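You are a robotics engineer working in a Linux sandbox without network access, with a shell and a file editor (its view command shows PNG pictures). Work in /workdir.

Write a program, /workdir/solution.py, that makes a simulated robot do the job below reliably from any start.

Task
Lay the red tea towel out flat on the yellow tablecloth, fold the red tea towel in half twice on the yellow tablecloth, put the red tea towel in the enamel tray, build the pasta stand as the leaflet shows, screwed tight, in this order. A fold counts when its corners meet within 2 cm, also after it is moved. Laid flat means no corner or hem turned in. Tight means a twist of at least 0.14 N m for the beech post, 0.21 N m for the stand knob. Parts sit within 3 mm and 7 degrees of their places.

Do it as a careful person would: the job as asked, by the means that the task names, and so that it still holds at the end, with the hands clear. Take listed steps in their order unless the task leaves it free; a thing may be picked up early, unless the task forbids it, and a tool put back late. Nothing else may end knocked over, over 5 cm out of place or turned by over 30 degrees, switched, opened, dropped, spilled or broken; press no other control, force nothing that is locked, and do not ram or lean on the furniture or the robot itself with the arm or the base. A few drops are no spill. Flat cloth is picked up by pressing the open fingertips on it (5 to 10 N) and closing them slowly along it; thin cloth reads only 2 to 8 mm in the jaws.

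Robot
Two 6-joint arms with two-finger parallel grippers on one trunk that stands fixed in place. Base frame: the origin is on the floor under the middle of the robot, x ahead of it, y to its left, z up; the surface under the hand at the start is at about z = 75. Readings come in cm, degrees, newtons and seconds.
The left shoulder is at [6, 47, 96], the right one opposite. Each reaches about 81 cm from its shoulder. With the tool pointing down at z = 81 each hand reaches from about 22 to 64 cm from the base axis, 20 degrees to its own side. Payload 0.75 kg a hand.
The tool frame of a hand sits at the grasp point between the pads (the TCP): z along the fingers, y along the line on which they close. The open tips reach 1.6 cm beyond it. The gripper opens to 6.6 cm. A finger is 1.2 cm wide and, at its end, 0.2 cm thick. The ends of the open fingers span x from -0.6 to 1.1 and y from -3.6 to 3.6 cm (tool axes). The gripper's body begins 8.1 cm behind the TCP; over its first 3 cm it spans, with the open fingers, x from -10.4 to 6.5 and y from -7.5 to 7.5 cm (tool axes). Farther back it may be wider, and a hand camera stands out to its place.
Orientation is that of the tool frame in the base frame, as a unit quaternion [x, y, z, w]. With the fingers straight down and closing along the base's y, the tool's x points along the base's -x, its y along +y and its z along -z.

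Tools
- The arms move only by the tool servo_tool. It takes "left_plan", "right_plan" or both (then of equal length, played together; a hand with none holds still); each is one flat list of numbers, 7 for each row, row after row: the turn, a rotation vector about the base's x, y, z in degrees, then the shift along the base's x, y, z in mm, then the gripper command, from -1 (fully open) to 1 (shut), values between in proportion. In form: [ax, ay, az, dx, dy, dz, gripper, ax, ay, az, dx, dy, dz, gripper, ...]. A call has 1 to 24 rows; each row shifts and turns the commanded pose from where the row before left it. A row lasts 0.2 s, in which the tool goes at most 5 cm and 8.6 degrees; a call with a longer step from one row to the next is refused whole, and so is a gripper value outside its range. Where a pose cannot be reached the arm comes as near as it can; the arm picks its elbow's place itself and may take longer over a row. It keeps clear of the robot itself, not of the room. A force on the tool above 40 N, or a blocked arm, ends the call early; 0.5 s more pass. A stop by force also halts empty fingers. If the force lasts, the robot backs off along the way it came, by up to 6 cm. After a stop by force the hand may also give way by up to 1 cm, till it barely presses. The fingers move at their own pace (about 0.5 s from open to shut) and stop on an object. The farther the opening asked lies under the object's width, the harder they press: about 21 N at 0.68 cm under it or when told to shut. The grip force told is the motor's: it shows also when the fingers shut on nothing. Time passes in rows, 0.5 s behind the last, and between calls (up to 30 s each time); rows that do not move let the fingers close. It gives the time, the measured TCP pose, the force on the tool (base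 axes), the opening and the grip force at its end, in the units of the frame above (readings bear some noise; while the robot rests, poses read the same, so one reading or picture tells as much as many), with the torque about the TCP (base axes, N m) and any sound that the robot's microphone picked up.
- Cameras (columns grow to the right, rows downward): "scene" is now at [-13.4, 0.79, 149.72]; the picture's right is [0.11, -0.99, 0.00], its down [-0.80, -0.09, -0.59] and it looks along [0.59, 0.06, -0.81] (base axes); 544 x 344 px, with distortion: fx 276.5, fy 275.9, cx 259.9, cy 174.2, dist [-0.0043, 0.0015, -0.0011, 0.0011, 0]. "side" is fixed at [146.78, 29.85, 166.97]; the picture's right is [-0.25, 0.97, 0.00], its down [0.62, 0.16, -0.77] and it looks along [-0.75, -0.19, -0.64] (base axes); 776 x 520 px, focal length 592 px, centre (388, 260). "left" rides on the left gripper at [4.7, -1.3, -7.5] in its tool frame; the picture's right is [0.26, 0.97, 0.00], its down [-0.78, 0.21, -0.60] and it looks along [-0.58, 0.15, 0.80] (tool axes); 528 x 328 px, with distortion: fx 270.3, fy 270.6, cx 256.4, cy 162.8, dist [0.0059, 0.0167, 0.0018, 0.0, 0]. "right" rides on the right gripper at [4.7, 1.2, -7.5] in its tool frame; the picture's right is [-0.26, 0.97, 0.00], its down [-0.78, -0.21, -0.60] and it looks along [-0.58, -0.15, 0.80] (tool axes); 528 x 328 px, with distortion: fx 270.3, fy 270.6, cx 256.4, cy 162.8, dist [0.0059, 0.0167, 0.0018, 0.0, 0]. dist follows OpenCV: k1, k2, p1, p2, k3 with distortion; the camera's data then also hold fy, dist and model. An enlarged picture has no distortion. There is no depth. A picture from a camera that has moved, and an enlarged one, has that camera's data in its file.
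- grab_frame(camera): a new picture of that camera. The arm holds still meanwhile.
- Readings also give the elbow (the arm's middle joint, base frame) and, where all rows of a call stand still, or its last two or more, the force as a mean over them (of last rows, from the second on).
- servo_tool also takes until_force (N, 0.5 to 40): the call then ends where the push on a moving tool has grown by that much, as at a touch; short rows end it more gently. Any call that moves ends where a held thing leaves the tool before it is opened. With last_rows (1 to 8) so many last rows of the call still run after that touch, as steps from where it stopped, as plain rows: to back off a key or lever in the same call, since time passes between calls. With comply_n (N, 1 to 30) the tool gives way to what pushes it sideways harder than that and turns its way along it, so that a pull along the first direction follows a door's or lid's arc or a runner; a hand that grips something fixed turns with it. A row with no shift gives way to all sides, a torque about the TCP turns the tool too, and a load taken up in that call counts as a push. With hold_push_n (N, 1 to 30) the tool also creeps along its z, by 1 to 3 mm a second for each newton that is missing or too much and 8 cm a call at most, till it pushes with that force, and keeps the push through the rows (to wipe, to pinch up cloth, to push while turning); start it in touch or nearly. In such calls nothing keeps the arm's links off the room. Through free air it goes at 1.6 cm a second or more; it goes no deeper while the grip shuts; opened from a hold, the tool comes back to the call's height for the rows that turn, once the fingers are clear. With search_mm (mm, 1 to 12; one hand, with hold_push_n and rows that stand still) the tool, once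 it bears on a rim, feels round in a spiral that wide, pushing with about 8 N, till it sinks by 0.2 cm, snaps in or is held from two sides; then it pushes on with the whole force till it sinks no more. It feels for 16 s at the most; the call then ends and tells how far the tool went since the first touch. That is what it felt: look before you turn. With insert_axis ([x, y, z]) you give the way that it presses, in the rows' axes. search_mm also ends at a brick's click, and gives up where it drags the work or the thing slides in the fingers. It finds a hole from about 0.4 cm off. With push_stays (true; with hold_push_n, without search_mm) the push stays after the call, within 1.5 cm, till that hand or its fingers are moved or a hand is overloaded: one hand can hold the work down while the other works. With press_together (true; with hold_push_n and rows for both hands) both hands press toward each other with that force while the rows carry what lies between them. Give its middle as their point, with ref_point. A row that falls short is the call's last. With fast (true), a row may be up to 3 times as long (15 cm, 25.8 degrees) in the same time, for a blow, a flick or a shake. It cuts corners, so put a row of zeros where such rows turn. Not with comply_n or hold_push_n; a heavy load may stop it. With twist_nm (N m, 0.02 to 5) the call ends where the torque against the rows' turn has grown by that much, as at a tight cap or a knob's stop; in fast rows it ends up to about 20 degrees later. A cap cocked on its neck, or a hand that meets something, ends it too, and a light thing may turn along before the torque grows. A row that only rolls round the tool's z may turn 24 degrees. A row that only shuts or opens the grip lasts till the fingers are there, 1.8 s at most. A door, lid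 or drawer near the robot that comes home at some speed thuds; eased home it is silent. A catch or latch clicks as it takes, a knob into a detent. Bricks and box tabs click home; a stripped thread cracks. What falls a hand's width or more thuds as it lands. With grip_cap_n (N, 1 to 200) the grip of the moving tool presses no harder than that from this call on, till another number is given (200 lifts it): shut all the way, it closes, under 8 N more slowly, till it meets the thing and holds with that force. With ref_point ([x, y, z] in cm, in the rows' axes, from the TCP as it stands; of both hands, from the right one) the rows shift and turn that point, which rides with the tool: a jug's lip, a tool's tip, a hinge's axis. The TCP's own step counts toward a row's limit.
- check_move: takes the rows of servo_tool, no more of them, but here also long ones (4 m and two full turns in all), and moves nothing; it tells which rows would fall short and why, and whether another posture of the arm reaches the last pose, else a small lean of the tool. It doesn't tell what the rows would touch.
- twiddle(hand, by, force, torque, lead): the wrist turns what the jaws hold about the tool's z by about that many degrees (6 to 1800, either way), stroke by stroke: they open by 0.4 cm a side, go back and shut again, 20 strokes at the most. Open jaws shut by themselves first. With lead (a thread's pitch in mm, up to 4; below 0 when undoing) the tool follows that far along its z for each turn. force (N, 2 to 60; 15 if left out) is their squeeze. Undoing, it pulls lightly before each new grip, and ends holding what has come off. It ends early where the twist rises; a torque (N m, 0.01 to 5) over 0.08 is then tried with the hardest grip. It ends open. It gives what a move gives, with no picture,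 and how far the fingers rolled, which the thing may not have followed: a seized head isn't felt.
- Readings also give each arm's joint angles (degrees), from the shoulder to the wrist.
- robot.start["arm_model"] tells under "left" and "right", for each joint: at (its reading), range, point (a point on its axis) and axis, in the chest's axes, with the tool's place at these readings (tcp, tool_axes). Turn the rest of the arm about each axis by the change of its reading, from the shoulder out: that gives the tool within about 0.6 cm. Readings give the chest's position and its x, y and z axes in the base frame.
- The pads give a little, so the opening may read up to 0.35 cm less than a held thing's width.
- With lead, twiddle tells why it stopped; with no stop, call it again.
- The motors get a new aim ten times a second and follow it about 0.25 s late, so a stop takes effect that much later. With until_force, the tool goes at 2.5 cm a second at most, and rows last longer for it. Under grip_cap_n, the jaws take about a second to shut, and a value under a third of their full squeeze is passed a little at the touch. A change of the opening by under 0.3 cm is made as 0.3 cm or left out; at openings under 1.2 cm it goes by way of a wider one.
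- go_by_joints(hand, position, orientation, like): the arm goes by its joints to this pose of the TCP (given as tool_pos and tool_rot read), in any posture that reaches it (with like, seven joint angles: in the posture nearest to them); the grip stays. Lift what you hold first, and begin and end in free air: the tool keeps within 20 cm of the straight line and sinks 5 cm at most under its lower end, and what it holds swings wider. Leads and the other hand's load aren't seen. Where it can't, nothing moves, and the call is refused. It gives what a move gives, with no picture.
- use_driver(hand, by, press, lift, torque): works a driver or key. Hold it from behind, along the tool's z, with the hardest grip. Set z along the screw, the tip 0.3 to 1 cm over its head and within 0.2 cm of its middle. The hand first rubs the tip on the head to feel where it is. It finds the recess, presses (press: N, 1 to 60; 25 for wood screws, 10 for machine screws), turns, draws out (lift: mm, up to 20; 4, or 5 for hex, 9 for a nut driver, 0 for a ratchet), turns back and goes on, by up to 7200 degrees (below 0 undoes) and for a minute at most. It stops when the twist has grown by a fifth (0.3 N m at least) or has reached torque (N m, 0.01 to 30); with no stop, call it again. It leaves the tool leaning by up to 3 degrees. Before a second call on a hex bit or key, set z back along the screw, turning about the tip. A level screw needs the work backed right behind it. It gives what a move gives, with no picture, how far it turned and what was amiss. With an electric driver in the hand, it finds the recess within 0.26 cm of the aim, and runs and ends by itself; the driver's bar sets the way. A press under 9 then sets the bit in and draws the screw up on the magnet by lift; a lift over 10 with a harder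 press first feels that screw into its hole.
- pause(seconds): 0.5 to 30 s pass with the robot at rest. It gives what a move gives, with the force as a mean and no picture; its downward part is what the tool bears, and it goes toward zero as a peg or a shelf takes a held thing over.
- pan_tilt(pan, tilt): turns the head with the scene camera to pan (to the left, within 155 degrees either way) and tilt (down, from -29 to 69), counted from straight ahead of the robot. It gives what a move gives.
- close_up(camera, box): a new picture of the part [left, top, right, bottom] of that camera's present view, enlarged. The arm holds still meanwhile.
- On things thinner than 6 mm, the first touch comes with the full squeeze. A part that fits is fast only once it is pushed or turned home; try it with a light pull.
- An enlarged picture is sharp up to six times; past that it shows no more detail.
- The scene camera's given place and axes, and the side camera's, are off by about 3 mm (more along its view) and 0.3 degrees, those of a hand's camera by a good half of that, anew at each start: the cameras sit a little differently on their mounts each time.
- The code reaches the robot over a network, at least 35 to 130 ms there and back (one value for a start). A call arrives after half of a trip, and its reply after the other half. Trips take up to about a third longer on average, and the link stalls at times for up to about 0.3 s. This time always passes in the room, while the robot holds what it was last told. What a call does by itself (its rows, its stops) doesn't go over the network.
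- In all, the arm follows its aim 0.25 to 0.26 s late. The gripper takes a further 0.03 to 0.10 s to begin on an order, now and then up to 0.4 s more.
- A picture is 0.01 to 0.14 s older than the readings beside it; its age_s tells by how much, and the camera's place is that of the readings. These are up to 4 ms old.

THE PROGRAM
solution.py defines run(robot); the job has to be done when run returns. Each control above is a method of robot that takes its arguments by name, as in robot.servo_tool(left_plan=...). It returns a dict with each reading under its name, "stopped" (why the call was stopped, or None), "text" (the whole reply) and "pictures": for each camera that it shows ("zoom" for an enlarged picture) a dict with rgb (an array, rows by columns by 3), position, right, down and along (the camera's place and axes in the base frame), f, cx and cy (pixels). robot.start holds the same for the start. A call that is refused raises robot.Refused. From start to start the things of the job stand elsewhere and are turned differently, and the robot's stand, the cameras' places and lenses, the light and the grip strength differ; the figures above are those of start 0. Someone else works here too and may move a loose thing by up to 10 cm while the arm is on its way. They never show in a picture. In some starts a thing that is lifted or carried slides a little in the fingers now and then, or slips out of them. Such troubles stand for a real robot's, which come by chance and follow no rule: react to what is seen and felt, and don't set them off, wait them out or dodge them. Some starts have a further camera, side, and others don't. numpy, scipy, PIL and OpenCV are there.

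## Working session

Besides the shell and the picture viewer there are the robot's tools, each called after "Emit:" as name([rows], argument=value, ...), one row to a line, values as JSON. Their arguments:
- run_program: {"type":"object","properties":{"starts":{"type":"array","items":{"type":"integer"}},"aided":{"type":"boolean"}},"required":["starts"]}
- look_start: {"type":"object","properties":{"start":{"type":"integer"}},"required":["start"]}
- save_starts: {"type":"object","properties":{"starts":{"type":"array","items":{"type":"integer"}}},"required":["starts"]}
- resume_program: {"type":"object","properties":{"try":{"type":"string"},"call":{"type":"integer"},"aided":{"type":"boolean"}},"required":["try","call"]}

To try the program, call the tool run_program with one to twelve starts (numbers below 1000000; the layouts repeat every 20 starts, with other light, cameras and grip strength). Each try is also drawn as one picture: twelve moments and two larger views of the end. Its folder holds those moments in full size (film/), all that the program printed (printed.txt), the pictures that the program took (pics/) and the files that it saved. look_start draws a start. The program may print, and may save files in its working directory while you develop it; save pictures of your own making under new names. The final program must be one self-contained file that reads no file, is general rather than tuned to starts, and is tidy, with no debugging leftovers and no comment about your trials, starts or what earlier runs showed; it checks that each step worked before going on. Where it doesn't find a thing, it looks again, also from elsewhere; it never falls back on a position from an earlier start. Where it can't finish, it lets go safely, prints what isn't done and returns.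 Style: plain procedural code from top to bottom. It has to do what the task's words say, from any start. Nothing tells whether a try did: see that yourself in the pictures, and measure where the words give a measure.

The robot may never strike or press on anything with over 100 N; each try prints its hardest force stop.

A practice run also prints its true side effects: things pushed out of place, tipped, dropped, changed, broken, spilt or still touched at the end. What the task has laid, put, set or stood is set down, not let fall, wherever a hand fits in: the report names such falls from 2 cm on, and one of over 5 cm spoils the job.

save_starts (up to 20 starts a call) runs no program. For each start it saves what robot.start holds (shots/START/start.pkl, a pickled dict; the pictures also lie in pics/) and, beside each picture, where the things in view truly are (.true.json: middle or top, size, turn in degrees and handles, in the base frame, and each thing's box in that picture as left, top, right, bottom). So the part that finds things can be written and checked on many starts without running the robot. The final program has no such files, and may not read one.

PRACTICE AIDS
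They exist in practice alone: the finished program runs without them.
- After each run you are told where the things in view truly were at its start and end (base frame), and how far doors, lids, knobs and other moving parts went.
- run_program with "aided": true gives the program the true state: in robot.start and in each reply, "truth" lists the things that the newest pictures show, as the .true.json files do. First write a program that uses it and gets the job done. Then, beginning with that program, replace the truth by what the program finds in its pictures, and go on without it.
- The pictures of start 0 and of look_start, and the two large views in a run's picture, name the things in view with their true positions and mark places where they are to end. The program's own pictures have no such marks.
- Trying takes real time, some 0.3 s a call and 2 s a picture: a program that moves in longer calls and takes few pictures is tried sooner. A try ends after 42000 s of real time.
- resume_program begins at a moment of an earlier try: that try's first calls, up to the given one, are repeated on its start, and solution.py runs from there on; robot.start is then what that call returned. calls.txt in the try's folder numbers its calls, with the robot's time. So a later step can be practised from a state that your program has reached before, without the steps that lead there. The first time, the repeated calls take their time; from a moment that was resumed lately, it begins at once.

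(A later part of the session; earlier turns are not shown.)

```bash
cd /workdir && wc -l src/*.py | tail -40
```

```text
    34 src/e1.py
    30 src/e10.py
    36 src/e11.py
    31 src/e12.py
    25 src/e13.py
    21 src/e14.py
    37 src/e15.py
    42 src/e16.py
    22 src/e17.py
    49 src/e18.py
    43 src/e19.py
    28 src/e2.py
    27 src/e20.py
    26 src/e21.py
     5 src/e22.py
    33 src/e3.py
    40 src/e4.py
    71 src/e5.py
    56 src/e6.py
    24 src/e7.py
    23 src/e8.py
    25 src/e9.py
    35 src/exp1.py
    26 src/exp2.py
   222 src/parts.py
    13 src/s1.py
     5 src/s10.py
     8 src/s2.py
    27 src/s3.py
     8 src/s4.py
    16 src/s5.py
    14 src/s6.py
    44 src/s7.py
    11 src/s8.py
    10 src/s9.py
   600 src/stand.py
   270 src/towel.py
   355 src/vision.py
    41 src/x.py
  3072 total
```

```bash
cd /workdir && cat src/towel.py
```

```text
# ---------------------------------------------------------------- handling the towel

FINGERTIP = vec(0.35, 0, TIP)
LOOP = 4.7  # how much cloth a pinch takes up
SQUEEZE = 8  # N; a harder grip snags the cloth


def fingertips(hand, point, height, yaw):
    """The tool pose with the fingertips at that height over point, closing across yaw; the fingers lean only as far as the reach asks."""
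    point = at_height(point, TABLE + height)
    out = bearing(point - shoulder(hand))
    toward = out + wrap(yaw - out, 180) * (height < 1)
    for lean in range(0, 84, 2):
        R = rot(lean * heading(toward - 90)) @ tool(yaw)
        if norm(point - R @ (FINGERTIP + 20 * UP) - shoulder(hand)) < REACH - 1:
            break
    return point - R @ FINGERTIP, R


def tips(hand):
    p, R = pose(hand)
    return p + R @ FINGERTIP


def hover(goals, opening):
    """Brings the fingertips to just above the cloth, {hand: the pose 0.7 cm over it}."""
    goals = {hand: (p - 0.7 * at_height(R[:, 2], 0), R) for hand, (p, R) in goals.items()}
    travel({hand: (p + 4 * UP, R) for hand, (p, R) in goals.items()}, TABLE + 8, opening=opening)
    reach(goals, 0.5, 2.0)


def bear(plans, push, **options):
    """Plays rows, {hand: rows}, while the fingertips keep up a push on the cloth."""
    stopped = call("servo_tool", **{hand + "_plan": rows for hand, rows in plans.items()}, hold_push_n=push, insert_axis=[0, 0, -1], **options)["stopped"]
    hs('bear')
    for hand in plans:
        pushed(hand, -UP)
    return not stopped


def press(slopes, push):
    """Presses the open fingertips on the cloth, and turns each hand till its closing line has its slope, {hand: degrees}."""
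    for k in range(4):
        lines = {hand: pose(hand)[1][:, 1] for hand in slopes}
        turns = {hand: turn_onto(y, unit(at_height(y, 0)) + np.radians(slopes[hand]) * UP) for hand, y in lines.items()}
        if k and all(norm(rotvec(turns[hand])) < 0.4 and S["force"][hand][2] > 0.7 * push for hand in slopes):
            break
        bear({hand: row((ORIGIN, LEVEL), (ORIGIN, turn), S["grip"][hand]) + still([S["grip"][hand]] * (2 if k else 4))
              for hand, turn in turns.items()}, push, push_stays=True)


def close_along(drifts, push):
    """Shuts the pressed fingers slowly; each hand goes along by its drift for each cm that they shut."""
    for _ in range(3):
        start = max(S["opening"][hand] for hand in drifts)
        openings = [start, *np.arange(start - 0.55, 1.2, -0.55), 0]
        if bear({hand: sum((row((ORIGIN, LEVEL), ((a - max(b, 0.6)) * drift, LEVEL), b) for a, b in zip(openings, openings[1:])), []) + still([0])
                 for hand, drift in drifts.items()}, push, grip_cap_n=SQUEEZE):
            break
    S["grip"].update(dict.fromkeys(drifts, 0))
    return min(S["opening"][hand] for hand in drifts) > 0.08


def gather(edges, layers=1, bite=5.4, gap=0.9):
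    """Takes the cloth by its edge, {hand: (point, the way inward)}: one finger pins it, and the other sweeps the edge up to that."""
    goals, slopes = {}, {}
    for hand, (point, inward) in edges.items():
        out = bearing(point - shoulder(hand)) + 50 * (hand == "left")
        goals[hand] = fingertips(hand, point + (bite - gap) / 2 * inward, 0.7, out + wrap(bearing(inward) + 90 - out, 180))
        slopes[hand] = (0.8 * layers - 0.3) * np.sign(goals[hand][1][:, 1] @ inward)
    hover(goals, bite + gap)
    press(slopes, 7)
    return close_along({hand: inward / 2 for hand, (_, inward) in edges.items()}, 7)


def stroke(p, by):
    """The left hand presses its shut fingertips on the towel at p and slides it along."""
    hover({"left": fingertips("left", p, 0.7, bearing(p - shoulder("left")))}, 0)
    bear({"left": still([0] * 5)}, 4, push_stays=True)
    for _ in range(2):
        rest = at_height(p + by - tips("left"), 0)
        if norm(rest) > 0.7:
            move("left", pose("left")[0] + rest, step=0.9, hold_push_n=4, insert_axis=[0, 0, -1])
            pushed("left", -UP)
    hs('stroked')
    rise(["left"], TABLE + 5, rest=0)


def let_go(*hands, width=5.0):
    S["grip"].update(dict.fromkeys(hands, width))
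    call("servo_tool", **{hand + "_plan": still([width]) for hand in hands}, grip_cap_n=200)


def aside(*hands):
    """Takes hands just out of the scene camera's view of the towel."""
    spots = dict(left=(vec(25, 13, -3), tool(25)), right=(vec(20, 35, -3), tool(70)))
    travel({hand: (shoulder(hand) + spots[hand][0], spots[hand][1]) for hand in hands}, TABLE + 9, 4.7)


def see_table():
    return look("scene", box_corners((20, 68), (4, 62), (TABLE,)))


def see_towel(z=TABLE + 0.2):
    """The towel's outline, its corners counter-clockwise from the near right one, and the most that is missing of their tips."""
    outline = largest(table_map(see_table(), z)["towel"])
    need(len(outline) > 100, "the towel is not to be seen")
    corners = places(four_corners(outline))
    corners = np.roll(corners, -np.argmin(corners[:, 0] + corners[:, 1]), 0)
    tw('seen', corners)
    return places(outline), *sharp_corners(places(outline), corners)


def sides_of(corners):
    return np.linalg.norm(np.roll(corners, -1, 0) - corners, axis=1)


def area_in(outline):
    return cv2.contourArea(outline[:, :2].astype(np.float32))


def move_tray(tray, goal):
    """Slides the tray by its outer wall."""
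    (p0, R0), (p1, R1) = ((at_height(c + heading(yaw + 90) * TRAY[1] / 2, TABLE + RIM + 0.2), tool(yaw)) for c, yaw in (tray, goal))
    travel({"left": (p0 + 4 * UP, R0)}, TABLE + 10, opening=4)
    reach({"left": (p0, R0)}, step=1.5)
    grip("left", 0)
    reach({"left": (p1 + 0.2 * UP, R1)}, step=1.2)
    let_go("left")


def both(steps, step=2.5, **options):
    """Both hands carry the towel; each step gives the right fingertips' place and height, and the way from there to the left ones."""
    paths = {hand: [fingertips(hand, p + way * (hand == "left"), height, bearing(way) + S["twist"][hand]) for p, height, way in steps] for hand in HANDS}
    need(carry(paths, step, **options), "the towel slipped from a hand")


def take_edge(right, left, layers=1):
    """Both hands gather the edge, each given as (point, the way inward), and lift it; returns the right fingertips' place and the way to the left ones."""
    need(gather(dict(right=right, left=left), layers), "a hand did not get hold of the towel")
    hs('pinched')
    p, way = at_height(tips("right"), TABLE), at_height(tips("left") - tips("right"), 0)
    S["twist"] = {hand: wrap(bearing(pose(hand)[1][:, 1]) - 90 - bearing(way)) for hand in HANDS}
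    both([(p, 2.5, way)], 1.5, rest=0)
    return p, way


def spread(most):
    """Moves the left hand away from the right one till the edge between them is taut; returns their distance."""
    for _ in range(8):
        span = apart(tips("left"), tips("right"))
        step = min(1.5, most - span)
        if step < 0.5:
            break
        shift("left", step * unit(at_height(tips("left") - tips("right"), 0)))
        hs('spread')
        if apart(tips("left"), tips("right")) < span + 0.6 * step:
            break
    return apart(tips("left"), tips("right"))


# ---------------------------------------------------------------- laying flat and folding

FLING = ((10, 1.2, 37.5), (20, 2.4, 37.5), (25, 3, 37.2), (25, 3, 34.5), (22, 3, 27), (18, 3, 20), (13, 3, 14), (9, 3, 9), (6, 2.5, 5), (4, 2.5, 3.8), (3.9, 2.5, 3.8))


def make_room():
    """Slides the tray out of the way of the flat towel."""
    pic = see_table()
    S["edge"], S["board"] = free_area(table_map(pic, TABLE))
    S["tray"] = tray = tray_in(pic)
    log(S["edge"], S["board"], tray)
    need(tray, "the tray is not to be seen")
    clear = S["board"] + TOWEL[1] + 7 + TRAY[1] / 2
    if tray[0][1] < clear:
        move_tray(tray, (vec(tray[0][0], clear, TABLE), 0))
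        aside("left")


def is_flat(outline, corners, cut):
    short = np.tile(TOWEL, 2) - sides_of(corners)
    log('flat?', short, cut, area_in(outline) / np.prod(TOWEL))
    return cut < 0.9 and short.max() < 1.6 and area_in(outline) > 0.94 * np.prod(TOWEL)


def shake_out(corners):
    """Hangs the towel by its near edge, and swings it out onto the tablecloth."""
    v = unit(corners[3] - corners[0])
    u, whole = np.cross(v, UP), sides_of(corners)[3] > TOWEL[1] - 2
    p, way = take_edge((corners[0] + 1.3 * v, u), (corners[3] - (1.3 if whole else 2.2) * v, u))
    start, level = vec(S["edge"] + 3.7, S["board"] + 1.7, TABLE), norm(way) * heading(90)
    both([(start + vec(8, 2.5, 0), 14, level), (start + vec(8, 2.5, 0), 28, level), (start, 37.5, level)], 3.5)
    way = vec(-1, norm(way) + 0.4 if whole else spread(TOWEL[1] - 2.6), 0)
    both([(start, 37.5, way)], 1.5)
    call("pause", seconds=1.0)
    hs('hang'); tw('hang', None, 1)
    both([(start + vec(x, y, 0), height, way) for x, y, height in FLING], 14.5, fast=True)
    let_go(*HANDS)
    aside(*HANDS)


def lay_flat():
    for _ in range(8):
        outline, corners, cut = see_towel()
        u, v = unit(corners[1] - corners[0]), unit(corners[3] - corners[0])
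        if is_flat(outline, corners, cut):
            return
        spot = vec(S["edge"] + 4, S["board"] + 4, TABLE)
        if apart(corners[0], shoulder("right")) > apart(spot, shoulder("right")) + 3:
            stroke(corners[0] + 2 * (u + v), spot - corners[0])
            aside("left")
        else:
            shake_out(corners)
    raise Failed("the towel does not lie flat")


def fold(right, left, ends, length, layers):
    """Folds the towel in half: hangs it by an edge whose corners are ends, lays half of it down moving on, and comes back over that half."""
    p, way = take_edge(right, left, layers)
    along, span = unit(ends[1] - ends[0]), norm(way) + 0.3
    inset, width = (p + way / 2 - ends.mean(0)) @ along, apart(*ends)
    ahead = heading(90 * (layers - 1))
    across = heading(90 * (2 - layers))
    start = vec(S["edge"] + 5, S["board"] + 2.5, TABLE) + (width / 2 + inset - span / 2) * across
    hang, half = length - LOOP, length / 2
    both([(p + 2 * ahead, 0.4 * hang, way), (start + 4 * ahead, 0.75 * hang, span * across), (start - 1.5 * ahead, hang + 1.5, span * across)], 3)
    call("pause", seconds=0.7)
    hs('hang'); tw('hang', None, 1)
    both([(start + on * ahead, height, span * across) for on, height in ((1, hang - 0.5), (5, hang - 3), (half + 1, hang - half + 2.5), (half + 1, hang - half - 0.3))], 2)
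    hs('half')
    below = free_corners(start + (span / 2 - inset) * across, across, ahead, width)
    across = unit(below[1] - below[0])
    ahead = unit(ahead - across * (ahead @ across))
    start = below.mean(0) + (inset - span / 2) * across
    short, drop = SHORT[layers], 4.5
    radii, turns = np.linspace(hang - half, np.hypot(half - short, drop), 6), np.linspace(np.pi / 2, np.arctan2(drop, half - short), 6)
    both([(start + (half - r * np.cos(a)) * ahead, r * np.sin(a), span * across) for r, a in zip(radii[1:], turns[1:])], 2)
    both([(start + short * ahead, drop, span * across)], 1)
    hs('over'); tw('over', None, 1)
    let_go(*HANDS)
    rise(HANDS, TABLE + 10, rest=0)
    aside(*HANDS)


SHORT = {1: 5.0, 2: 4.6}


def free_corners(middle, across, ahead, width):
    """The corners of the edge that lies on the table while the hands hold up the other one."""
    outline = places(largest(table_map(see_table())["towel"]))
    found = [corner_at(outline, middle + side * width / 2 * across, -side * across, ahead) for side in (-1, 1)]
    tw('half', found, 1)
    need(all(found), "the towel's lower corners are not to be seen")
    return np.array([corner for corner, _ in found])


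def fold_once():
    _, corners, _ = see_towel()
    v = unit(corners[3] - corners[0])
    u = np.cross(v, UP)
    fold((corners[0] + 1.3 * v, u), (corners[3] - 1.3 * v, u), corners[[0, 3]], TOWEL[0], 1)


def fold_again():
    _, corners, _ = see_towel()
    u = unit(corners[1] - corners[0])
    v = np.cross(UP, u)
    fold((corners[0] + 2.5 * u, heading(115)), (corners[1] - 2.5 * u, v), corners[[0, 1]], TOWEL[1], 2)
```

```bash
cd /workdir && cat src/core.py
```

```text
import cv2
import numpy as np
from scipy import fft
from scipy.optimize import least_squares
from scipy.spatial import ConvexHull
from scipy.spatial.transform import Rotation

# Lengths are in cm and angles in degrees, in the base frame as the scene camera sees it.
HANDS = ("left", "right")
JOINTS = [0, 1, 3, 4, 5, 6]
UP = np.array([0.0, 0.0, 1.0])
ORIGIN = np.zeros(3)
LEVEL = np.eye(3)
TABLE = 75.0
OPEN = 6.6
TIP = 1.6
REACH = 59.5  # from the shoulder to the wrist
PLAY = np.array([0.13, 1.05, 0.36, 0.1, 0.14, 0.12])  # how far each joint trails its aim by friction
SAG = np.array([0, 1.0, 0, 0, 0, 0])  # how far each joint hangs under its aim
STIFFNESS = np.array([3.0, 10.0, 10.0, 0.7, 2.0, 0.7])  # of the joints, in N cm per square degree

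S = {}  # what is known of the robot and the things


class Failed(Exception):
    """A step could not be done."""


def need(done, what):
    if not done:
        raise Failed(what)


def attempt(step, *args, tries=3):
    """Does a step, and begins it again if it fails."""
    for _ in range(tries - 1):
        try:
            return step(*args)
        except Failed as problem:
            print(f"Trying again: {problem}.")
            log('AGAIN', problem)
    return step(*args)


# ---------------------------------------------------------------- geometry

def vec(*a):
    return np.array(a, float)


def unit(v):
    v = np.asarray(v, float)
    return v / (np.linalg.norm(v, axis=-1, keepdims=True) + 1e-12)


def norm(v):
    return float(np.linalg.norm(v))


def rot(v):
    """Rotation matrix of a rotation vector."""
    return cv2.Rodrigues(np.radians(np.asarray(v, float)))[0]


def rotvec(R):
    return Rotation.from_matrix(R).as_rotvec(degrees=True)


def turn_onto(a, b):
    """The smallest rotation that takes the direction a to b."""
    normal = np.cross(unit(a), unit(b))
    return rot(unit(normal) * angle(a, b))


def angle(a, b):
    return float(np.degrees(np.arccos(np.clip(unit(a) @ unit(b), -1, 1))))


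def heading(yaw):
    return vec(np.cos(np.radians(yaw)), np.sin(np.radians(yaw)), 0)


def bearing(v):
    return float(np.degrees(np.arctan2(v[1], v[0])))


def wrap(a, period=360):
    return (a + period / 2) % period - period / 2


def at_height(p, z):
    return vec(p[0], p[1], z)


def apart(a, b):
    """Level distance."""
    return float(np.hypot(a[0] - b[0], a[1] - b[1]))


def tool(yaw, lean=0.0):
    """Fingers down, the hand camera looking toward yaw, the fingers leaning that way by lean."""
    return rot(yaw * UP) @ rot((0, -lean, 0)) @ np.diag([-1.0, 1.0, -1.0])


# ---------------------------------------------------------------- arm model

def forward(hand, q):
    """Tool position, tool axes and Jacobian at the joint angles q, as the motors tell them."""
    m = S["model"][hand]
    R, t = LEVEL, ORIGIN
    axes, points = [], []
    for a, c, d in zip(m["axis"], m["point"], q - m["at"]):
        axes.append(R @ a)
        points.append(R @ c + t)
        turn = rot(a * d)
        R, t = R @ turn, t + R @ (c - turn @ c)
    p, axes = R @ m["tcp"] + t, np.array(axes)
    return p, R @ m["axes"], np.vstack([np.radians(np.cross(axes, p - np.array(points))).T, axes.T])


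def actual(hand, q, errors=None):
    """The same for the real arm: errors holds its joint offsets, its base's shift and tilt, and its sag."""
    e = S["errors"][hand] if errors is None else errors
    upper, fore, wrist = np.sin(np.radians([q[1] + 11, q[1] + q[2], q[1] + q[2] + q[4]]))
    p, R, J = forward(hand, q + e[:6] + vec(0, e[11] * (upper + fore - 1.4) / 2, e[12] * (fore - 1), 0, e[13] * wrist, 0))
    tilt = rot((e[9], e[10], 0))
    return tilt @ (p - shoulder(hand)) + shoulder(hand) + e[6:9], tilt @ R, J


def shoulder(hand):
    return S["model"][hand]["point"][1]


def inverse(hand, p, R, q, model=actual, stiff=0.3):
    """Joint angles near q for a tool pose, and whether they reach it."""
    low, high = S["model"][hand]["range"].T
    weight = vec(1, 1, 1, stiff, stiff, stiff)
    q = np.array(q, float)
    for _ in range(40):
        p0, R0, J = model(hand, q)
        e = np.r_[p - p0, rotvec(R @ R0.T)] * weight
        if norm(e) < 0.002:
            break
        J = J * weight[:, None]
        step = np.linalg.solve(J.T @ J + 1e-4 * np.eye(6), J.T @ e)
        q = np.clip(q + step * min(1, 20 / (abs(step).max() + 1e-9)), low + 3, high - 3)
    return q, norm(e) < 0.05


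def posture(hand, p, R):
    """Joint angles with the elbow up and the wrist bent down for a tool pose, or None."""
    m = S["model"][hand]
    way = bearing(p - 20 * R[:, 2] - shoulder(hand))
    base = m["at"][0] + wrap(way - bearing(m["point"][4] - shoulder(hand))) * np.sign(m["axis"][0][2])
    seeds = [vec(base, 25, 70, 0, 70, roll) for roll in range(-150, 151, 30)]
    q, reached = inverse(hand, p, R, min(seeds, key=lambda s: norm(rotvec(forward(hand, s)[1] @ R.T))))
    return q if reached and q[2] > 18 and q[4] > 12 and abs(q[3]) < 110 else None


def setup(robot):
    start = robot.start
    S.clear()
    S.update(robot=robot, model={}, errors={}, mount={}, lens={}, q={}, slack={}, grip={}, opening={}, force={}, sights={}, held={},
             built=[], filled=[], strays=set())
    origin, axes = vec(*start["chest position"]), np.array(start["chest axes"], float).T
    for hand in HANDS:
        m = start["arm_model"][hand]
        S["model"][hand] = dict(
            at=vec(*m["at"])[JOINTS], range=np.array(m["range"])[JOINTS],
            point=np.array(m["point"])[JOINTS] @ axes.T + origin, axis=unit(np.array(m["axis"])[JOINTS] @ axes.T),
            tcp=axes @ m["tcp"] + origin, axes=Rotation.from_matrix(axes @ np.array(m["tool_axes"]).T).as_matrix())
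        S["errors"][hand], S["slack"][hand], S["sights"][hand] = np.zeros(14), np.zeros(6), []
        S["grip"][hand] = start[hand + "_opening"]
    note(start)
    S["aim"] = {hand: forward(hand, S["q"][hand])[1] for hand in HANDS}


def note(reply):
    """Keeps the readings of a reply; the joint angles are sharpened by the finer tool readings."""
    for hand in HANDS:
        if hand + "_tool_pos" in reply:
            q = vec(*reply[hand + "_joint angles"])[JOINTS]
            p, R, J = forward(hand, q)
            e = np.r_[reply[hand + "_tool_pos"] - p, rotvec(Rotation.from_quat(reply[hand + "_tool_rot"]).as_matrix() @ R.T)]
            weight = vec(5, 5, 5, 1, 1, 1)
            J = J * weight[:, None]
            S["q"][hand] = q + np.linalg.solve(J.T @ J + np.eye(6), J.T @ (e * weight))
            S["opening"][hand] = reply[hand + "_opening"]
            S["force"][hand] = vec(*reply.get(hand + "_mean force", reply[hand + "_contact_force"]))
            S["reply"] = reply
    return reply


def track(reply, args):
    """Follows how the tools are told to stand; a stop sets the aim of both arms to where they are."""
    for hand in HANDS:
        for turn in np.reshape(args.get(hand + "_plan", []), (-1, 7))[:, :3]:
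            S["aim"][hand] = rot(turn) @ S["aim"][hand]
        if reply.get("stopped"):
            S["aim"][hand], S["slack"][hand] = forward(hand, S["q"][hand])[1], np.zeros(6)
    return reply


def call(name, **args):
    return track(note(getattr(S["robot"], name)(**args)), args)


def pose(hand):
    return actual(hand, S["q"][hand])[:2]


# ---------------------------------------------------------------- moving

def row(a, b, opening, share=1.0):
    """A row of servo_tool that goes that share of the way from the aim a to the aim b."""
    turn, shift = rotvec(b[1] @ a[1].T), 10 * (b[0] - a[0])
    return [float(v) for v in (*turn * share, *shift * share, np.clip(1 - 2 * opening / OPEN, -1, 1))]


def still(openings):
    """Rows in which only the fingers move."""
    return sum((row((ORIGIN, LEVEL), (ORIGIN, LEVEL), opening) for opening in openings), [])


def follow(ways, openings=None, rest=1, free=True, **options):
    """Takes the arms along ways, {hand: [joint angles, ...]}, in step, leading each joint by its friction.

    With free false, what an arm falls short of its way is remembered as the push that it keeps up.
    """
    S["grip"].update(openings or {})
    targets, runs, plans, size = {}, {}, {hand: [] for hand in ways}, 3 if options.get("fast") else 1
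    for hand, way in ways.items():
        q, slack, run = S["q"][hand], S["slack"][hand], np.zeros(6)
        targets[hand] = [q + slack]
        for k, step in enumerate(way):
            slack = np.clip(np.clip(slack, -PLAY, PLAY) + PLAY * (step - q) / 0.03, -PLAY, PLAY)
            targets[hand] += [q + slack] * (k == 0) + [step + slack]
            q, run = step, run * (run * (step - q) >= 0) + step - q
        runs[hand] = run
    aims = {hand: [forward(hand, q) for q in qs] for hand, qs in targets.items()}
    if all(abs(qs[1] - qs[0]).max() < 0.5 for qs in targets.values()):
        aims = {hand: poses[:1] + poses[2:] for hand, poses in aims.items()}
    for k in range(1, min(map(len, aims.values()))):
        whole = [row(poses[k - 1], poses[k], 0) for poses in aims.values()]
        n = int(max(max(norm(r[:3]) / 8.4, norm(r[3:6]) / 49) for r in whole) / size) + 1
        for hand, poses in aims.items():
            plans[hand] += row(poses[k - 1], poses[k], S["grip"][hand], 1 / n) * n
    plans = {hand + "_plan": rows + still([S["grip"][hand]] * rest) for hand, rows in plans.items()}
    for first in range(0, min(map(len, plans.values())), 24 * 7):
        reply = call("servo_tool", **{name: rows[first:first + 24 * 7] for name, rows in plans.items()}, **options)
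        if reply["stopped"]:
            break
    for hand, run in runs.items():
        slack = targets[hand][-1] - S["q"][hand]
        followed = (abs(run) > 0.7) | ((S["q"][hand] - ways[hand][-1] + run) * np.sign(run) > 0.1) & (abs(run) > 0.03)
        if not reply["stopped"]:
            S["slack"][hand] = np.where(followed, PLAY * np.sign(run), np.clip(slack, -PLAY, PLAY)) if free else slack
    return reply


def lines(paths, step=3.0):
    """Joint angles along straight lines from where the tools are through their poses, {hand: [(p, R), ...]}, in step."""
    paths = {hand: [pose(hand), *poses] for hand, poses in paths.items()}
    ways = {hand: [S["q"][hand]] for hand in paths}
    for leg in range(1, min(map(len, paths.values()))):
        legs = {hand: (*path[leg - 1], path[leg][0] - path[leg - 1][0], rotvec(path[leg][1] @ path[leg - 1][1].T)) for hand, path in paths.items()}
        n = int(max(max(norm(by) / step, norm(turn) / min(max(7.5, 1.6 * step), 4 * step)) for _, _, by, turn in legs.values())) + 1
        for hand, (p, R, by, turn) in legs.items():
            for k in range(1, n + 1):
                q, reached = inverse(hand, p + by * k / n, rot(turn * k / n) @ R, ways[hand][-1])
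                if not reached and norm(actual(hand, q)[0] - p - by * k / n) > 0.7:
                    raise Failed(f"the {hand} arm does not reach {np.round(p + by).tolist()}")
                ways[hand].append(q)
    return {hand: way[1:] for hand, way in ways.items()}


def carry(paths, step=2.5, least=0.08, **options):
    """Takes what the hands hold along their paths, and tells whether they still hold it."""
    ways = lines(paths, step)
    for _ in range(4):
        stopped = follow(ways, **options)["stopped"]
        if not stopped or min(S["opening"][hand] for hand in ways) < least:
            break
        done = int(np.argmin(sum(np.linalg.norm(np.array(way) - S["q"][hand], axis=1) for hand, way in ways.items())))
        ways = {hand: way[min(done + 1, len(way) - 1):] for hand, way in ways.items()}
    return min(S["opening"][hand] for hand in ways) >= least


def straight(hand, poses, step=3.0):
    return lines({hand: poses}, step)[hand]


def move(hand, p, R=None, step=3.0, opening=None, **options):
    R = pose(hand)[1] if R is None else R
    return follow({hand: straight(hand, [(np.array(p, float), R)], step)}, None if opening is None else {hand: opening}, **options)


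def shift(hand, by, **options):
    return move(hand, pose(hand)[0] + by, **options)


def drawn_in(hand, p, R):
    """The point p, drawn level toward the shoulder as far as it takes to reach it."""
    arm = p - 20 * R[:, 2] - shoulder(hand)
    room = np.sqrt(REACH ** 2 - arm[2] ** 2)
    return p - at_height(arm, 0) * max(0, 1 - room / apart(arm, ORIGIN))


def column(hand, q, height, step):
    """Joint angles that take the tool straight up from where it is at q to height."""
    p, R, _ = actual(hand, q)
    way = [q]
    for z in np.linspace(p[2], height, int(max(height - p[2], 0) / step + 0.9) + 1)[1:]:
        way.append(inverse(hand, drawn_in(hand, at_height(p, z), R), R, way[-1])[0])
    return way


def route(hand, p, R, height, step):
    """Joint angles that take the tool up to height, across by the joints, and down to the pose."""
    goal = posture(hand, np.array(p, float), R)
    if goal is None:
        raise Failed(f"the {hand} arm does not reach {np.round(p).tolist()}")
    way, down = column(hand, S["q"][hand], height, step), column(hand, goal, height, step)[::-1]
    q0, a, b = way[-1], actual(hand, way[-1])[0], actual(hand, down[0])[0]
    n = int(max(1.2 * norm(b - a) / step, abs(down[0] - q0).max() / (2 * step))) + 1
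    for k in range(1, n + 1):
        q = q0 + (down[0] - q0) * k / n
        here, axes, _ = actual(hand, q)
        way.append(inverse(hand, at_height(here, max(here[2], a[2] + (b[2] - a[2]) * k / n)), axes, q)[0])
    return way[1:] + down[1:]


def together(ways, openings=None, **options):
    """Follows ways of unequal length."""
    n = max(map(len, ways.values()))
    return follow({hand: way + way[-1:] * (n - len(way)) for hand, way in ways.items()}, openings, **options)


def travel(goals, height=0.0, step=4.5, opening=None, **options):
    """Takes the tools through free air, at height or above, to their poses, {hand: (p, R)}."""
    openings = None if opening is None else dict.fromkeys(goals, opening)
    reply = together({hand: route(hand, p, R, height, step) for hand, (p, R) in goals.items()}, openings, **options)
    need(not reply["stopped"], "an arm was stopped on its way")


def rise(hands, height, step=4.0, **options):
    return together({hand: column(hand, S["q"][hand], height, step) for hand in hands}, **options)


def settle(hand, p, R, within=0.06, point=ORIGIN, tries=6, along=ORIGIN):
    """Brings the tool, and most exactly its point (tool axes), to the pose against the joints' friction; errors along matter less."""
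    scale = LEVEL - 0.75 * np.outer(along, along)
    for _ in range(tries):
        here, axes, J = actual(hand, S["q"][hand])
        off, turned = p + R @ point - here - axes @ point, rotvec(R @ axes.T)
        if norm(scale @ off) < within and norm(turned) < 0.6 + 3 * within:
            return True
        if norm(off) > 0.8 or norm(turned) > 2:
            move(hand, p, R, step=0.8)
            continue
        J = np.vstack([scale @ (J[:3] + np.radians(np.cross(J[3:].T, axes @ point)).T), 0.06 * J[3:]])
        wanted, best = np.r_[scale @ off, 0.06 * turned], None
        for choice in range(1, 64):
            used = np.array([choice >> j & 1 for j in range(6)], bool)
            step = np.zeros(6)
            step[used] = np.linalg.lstsq(J[:, used], wanted, rcond=None)[0]
            doubt = 0.04 + np.maximum(0.14 - abs(step), 0) + 0.08 * abs(np.sign(step) * PLAY - S["slack"][hand])
            cost = norm(J @ step - wanted) ** 2 + norm(doubt * used * np.linalg.norm(J, axis=0)) ** 2
            if best is None or cost < best[0]:
                best = cost, step
        follow({hand: [S["q"][hand] + best[1]]})
    return False


def reach(goals, within=0.4, step=3.0, **options):
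    """Moves straight to the poses, {hand: (p, R)}, and moves on if the soft joints leave a tool short of its pose."""
    for _ in range(3):
        reply = follow(lines({hand: [goal] for hand, goal in goals.items()}, step), **options)
        goals = {hand: goal for hand, goal in goals.items() if norm(pose(hand)[0] - goal[0]) > within}
        if reply["stopped"] or not goals:
            break
    return reply


def pushed(hand, way):
    """Notes that the joints are loaded by a push of the tool along way."""
    torque = actual(hand, S["q"][hand])[2][:3].T @ unit(way)
    S["slack"][hand] = PLAY * np.clip(torque / 0.1, -1, 1)


def bias(hand, push):
    """Takes the lead out of the joints and sets their aims so that the tool pushes with that force where it is."""
    q = S["q"][hand]
    aim = q + actual(hand, q)[2][:3].T @ push / STIFFNESS
    rows = row(forward(hand, q + S["slack"][hand]), forward(hand, aim), S["grip"][hand])
    if not call("servo_tool", **{hand + "_plan": rows})["stopped"]:
        S["slack"][hand] = aim - S["q"][hand]


def grip(hand, opening, **options):
    """Moves only the fingers, and returns the opening that they reach."""
    S["grip"][hand] = opening
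    call("servo_tool", **{hand + "_plan": still([opening] * 2)}, **options)
    return S["opening"][hand]
```

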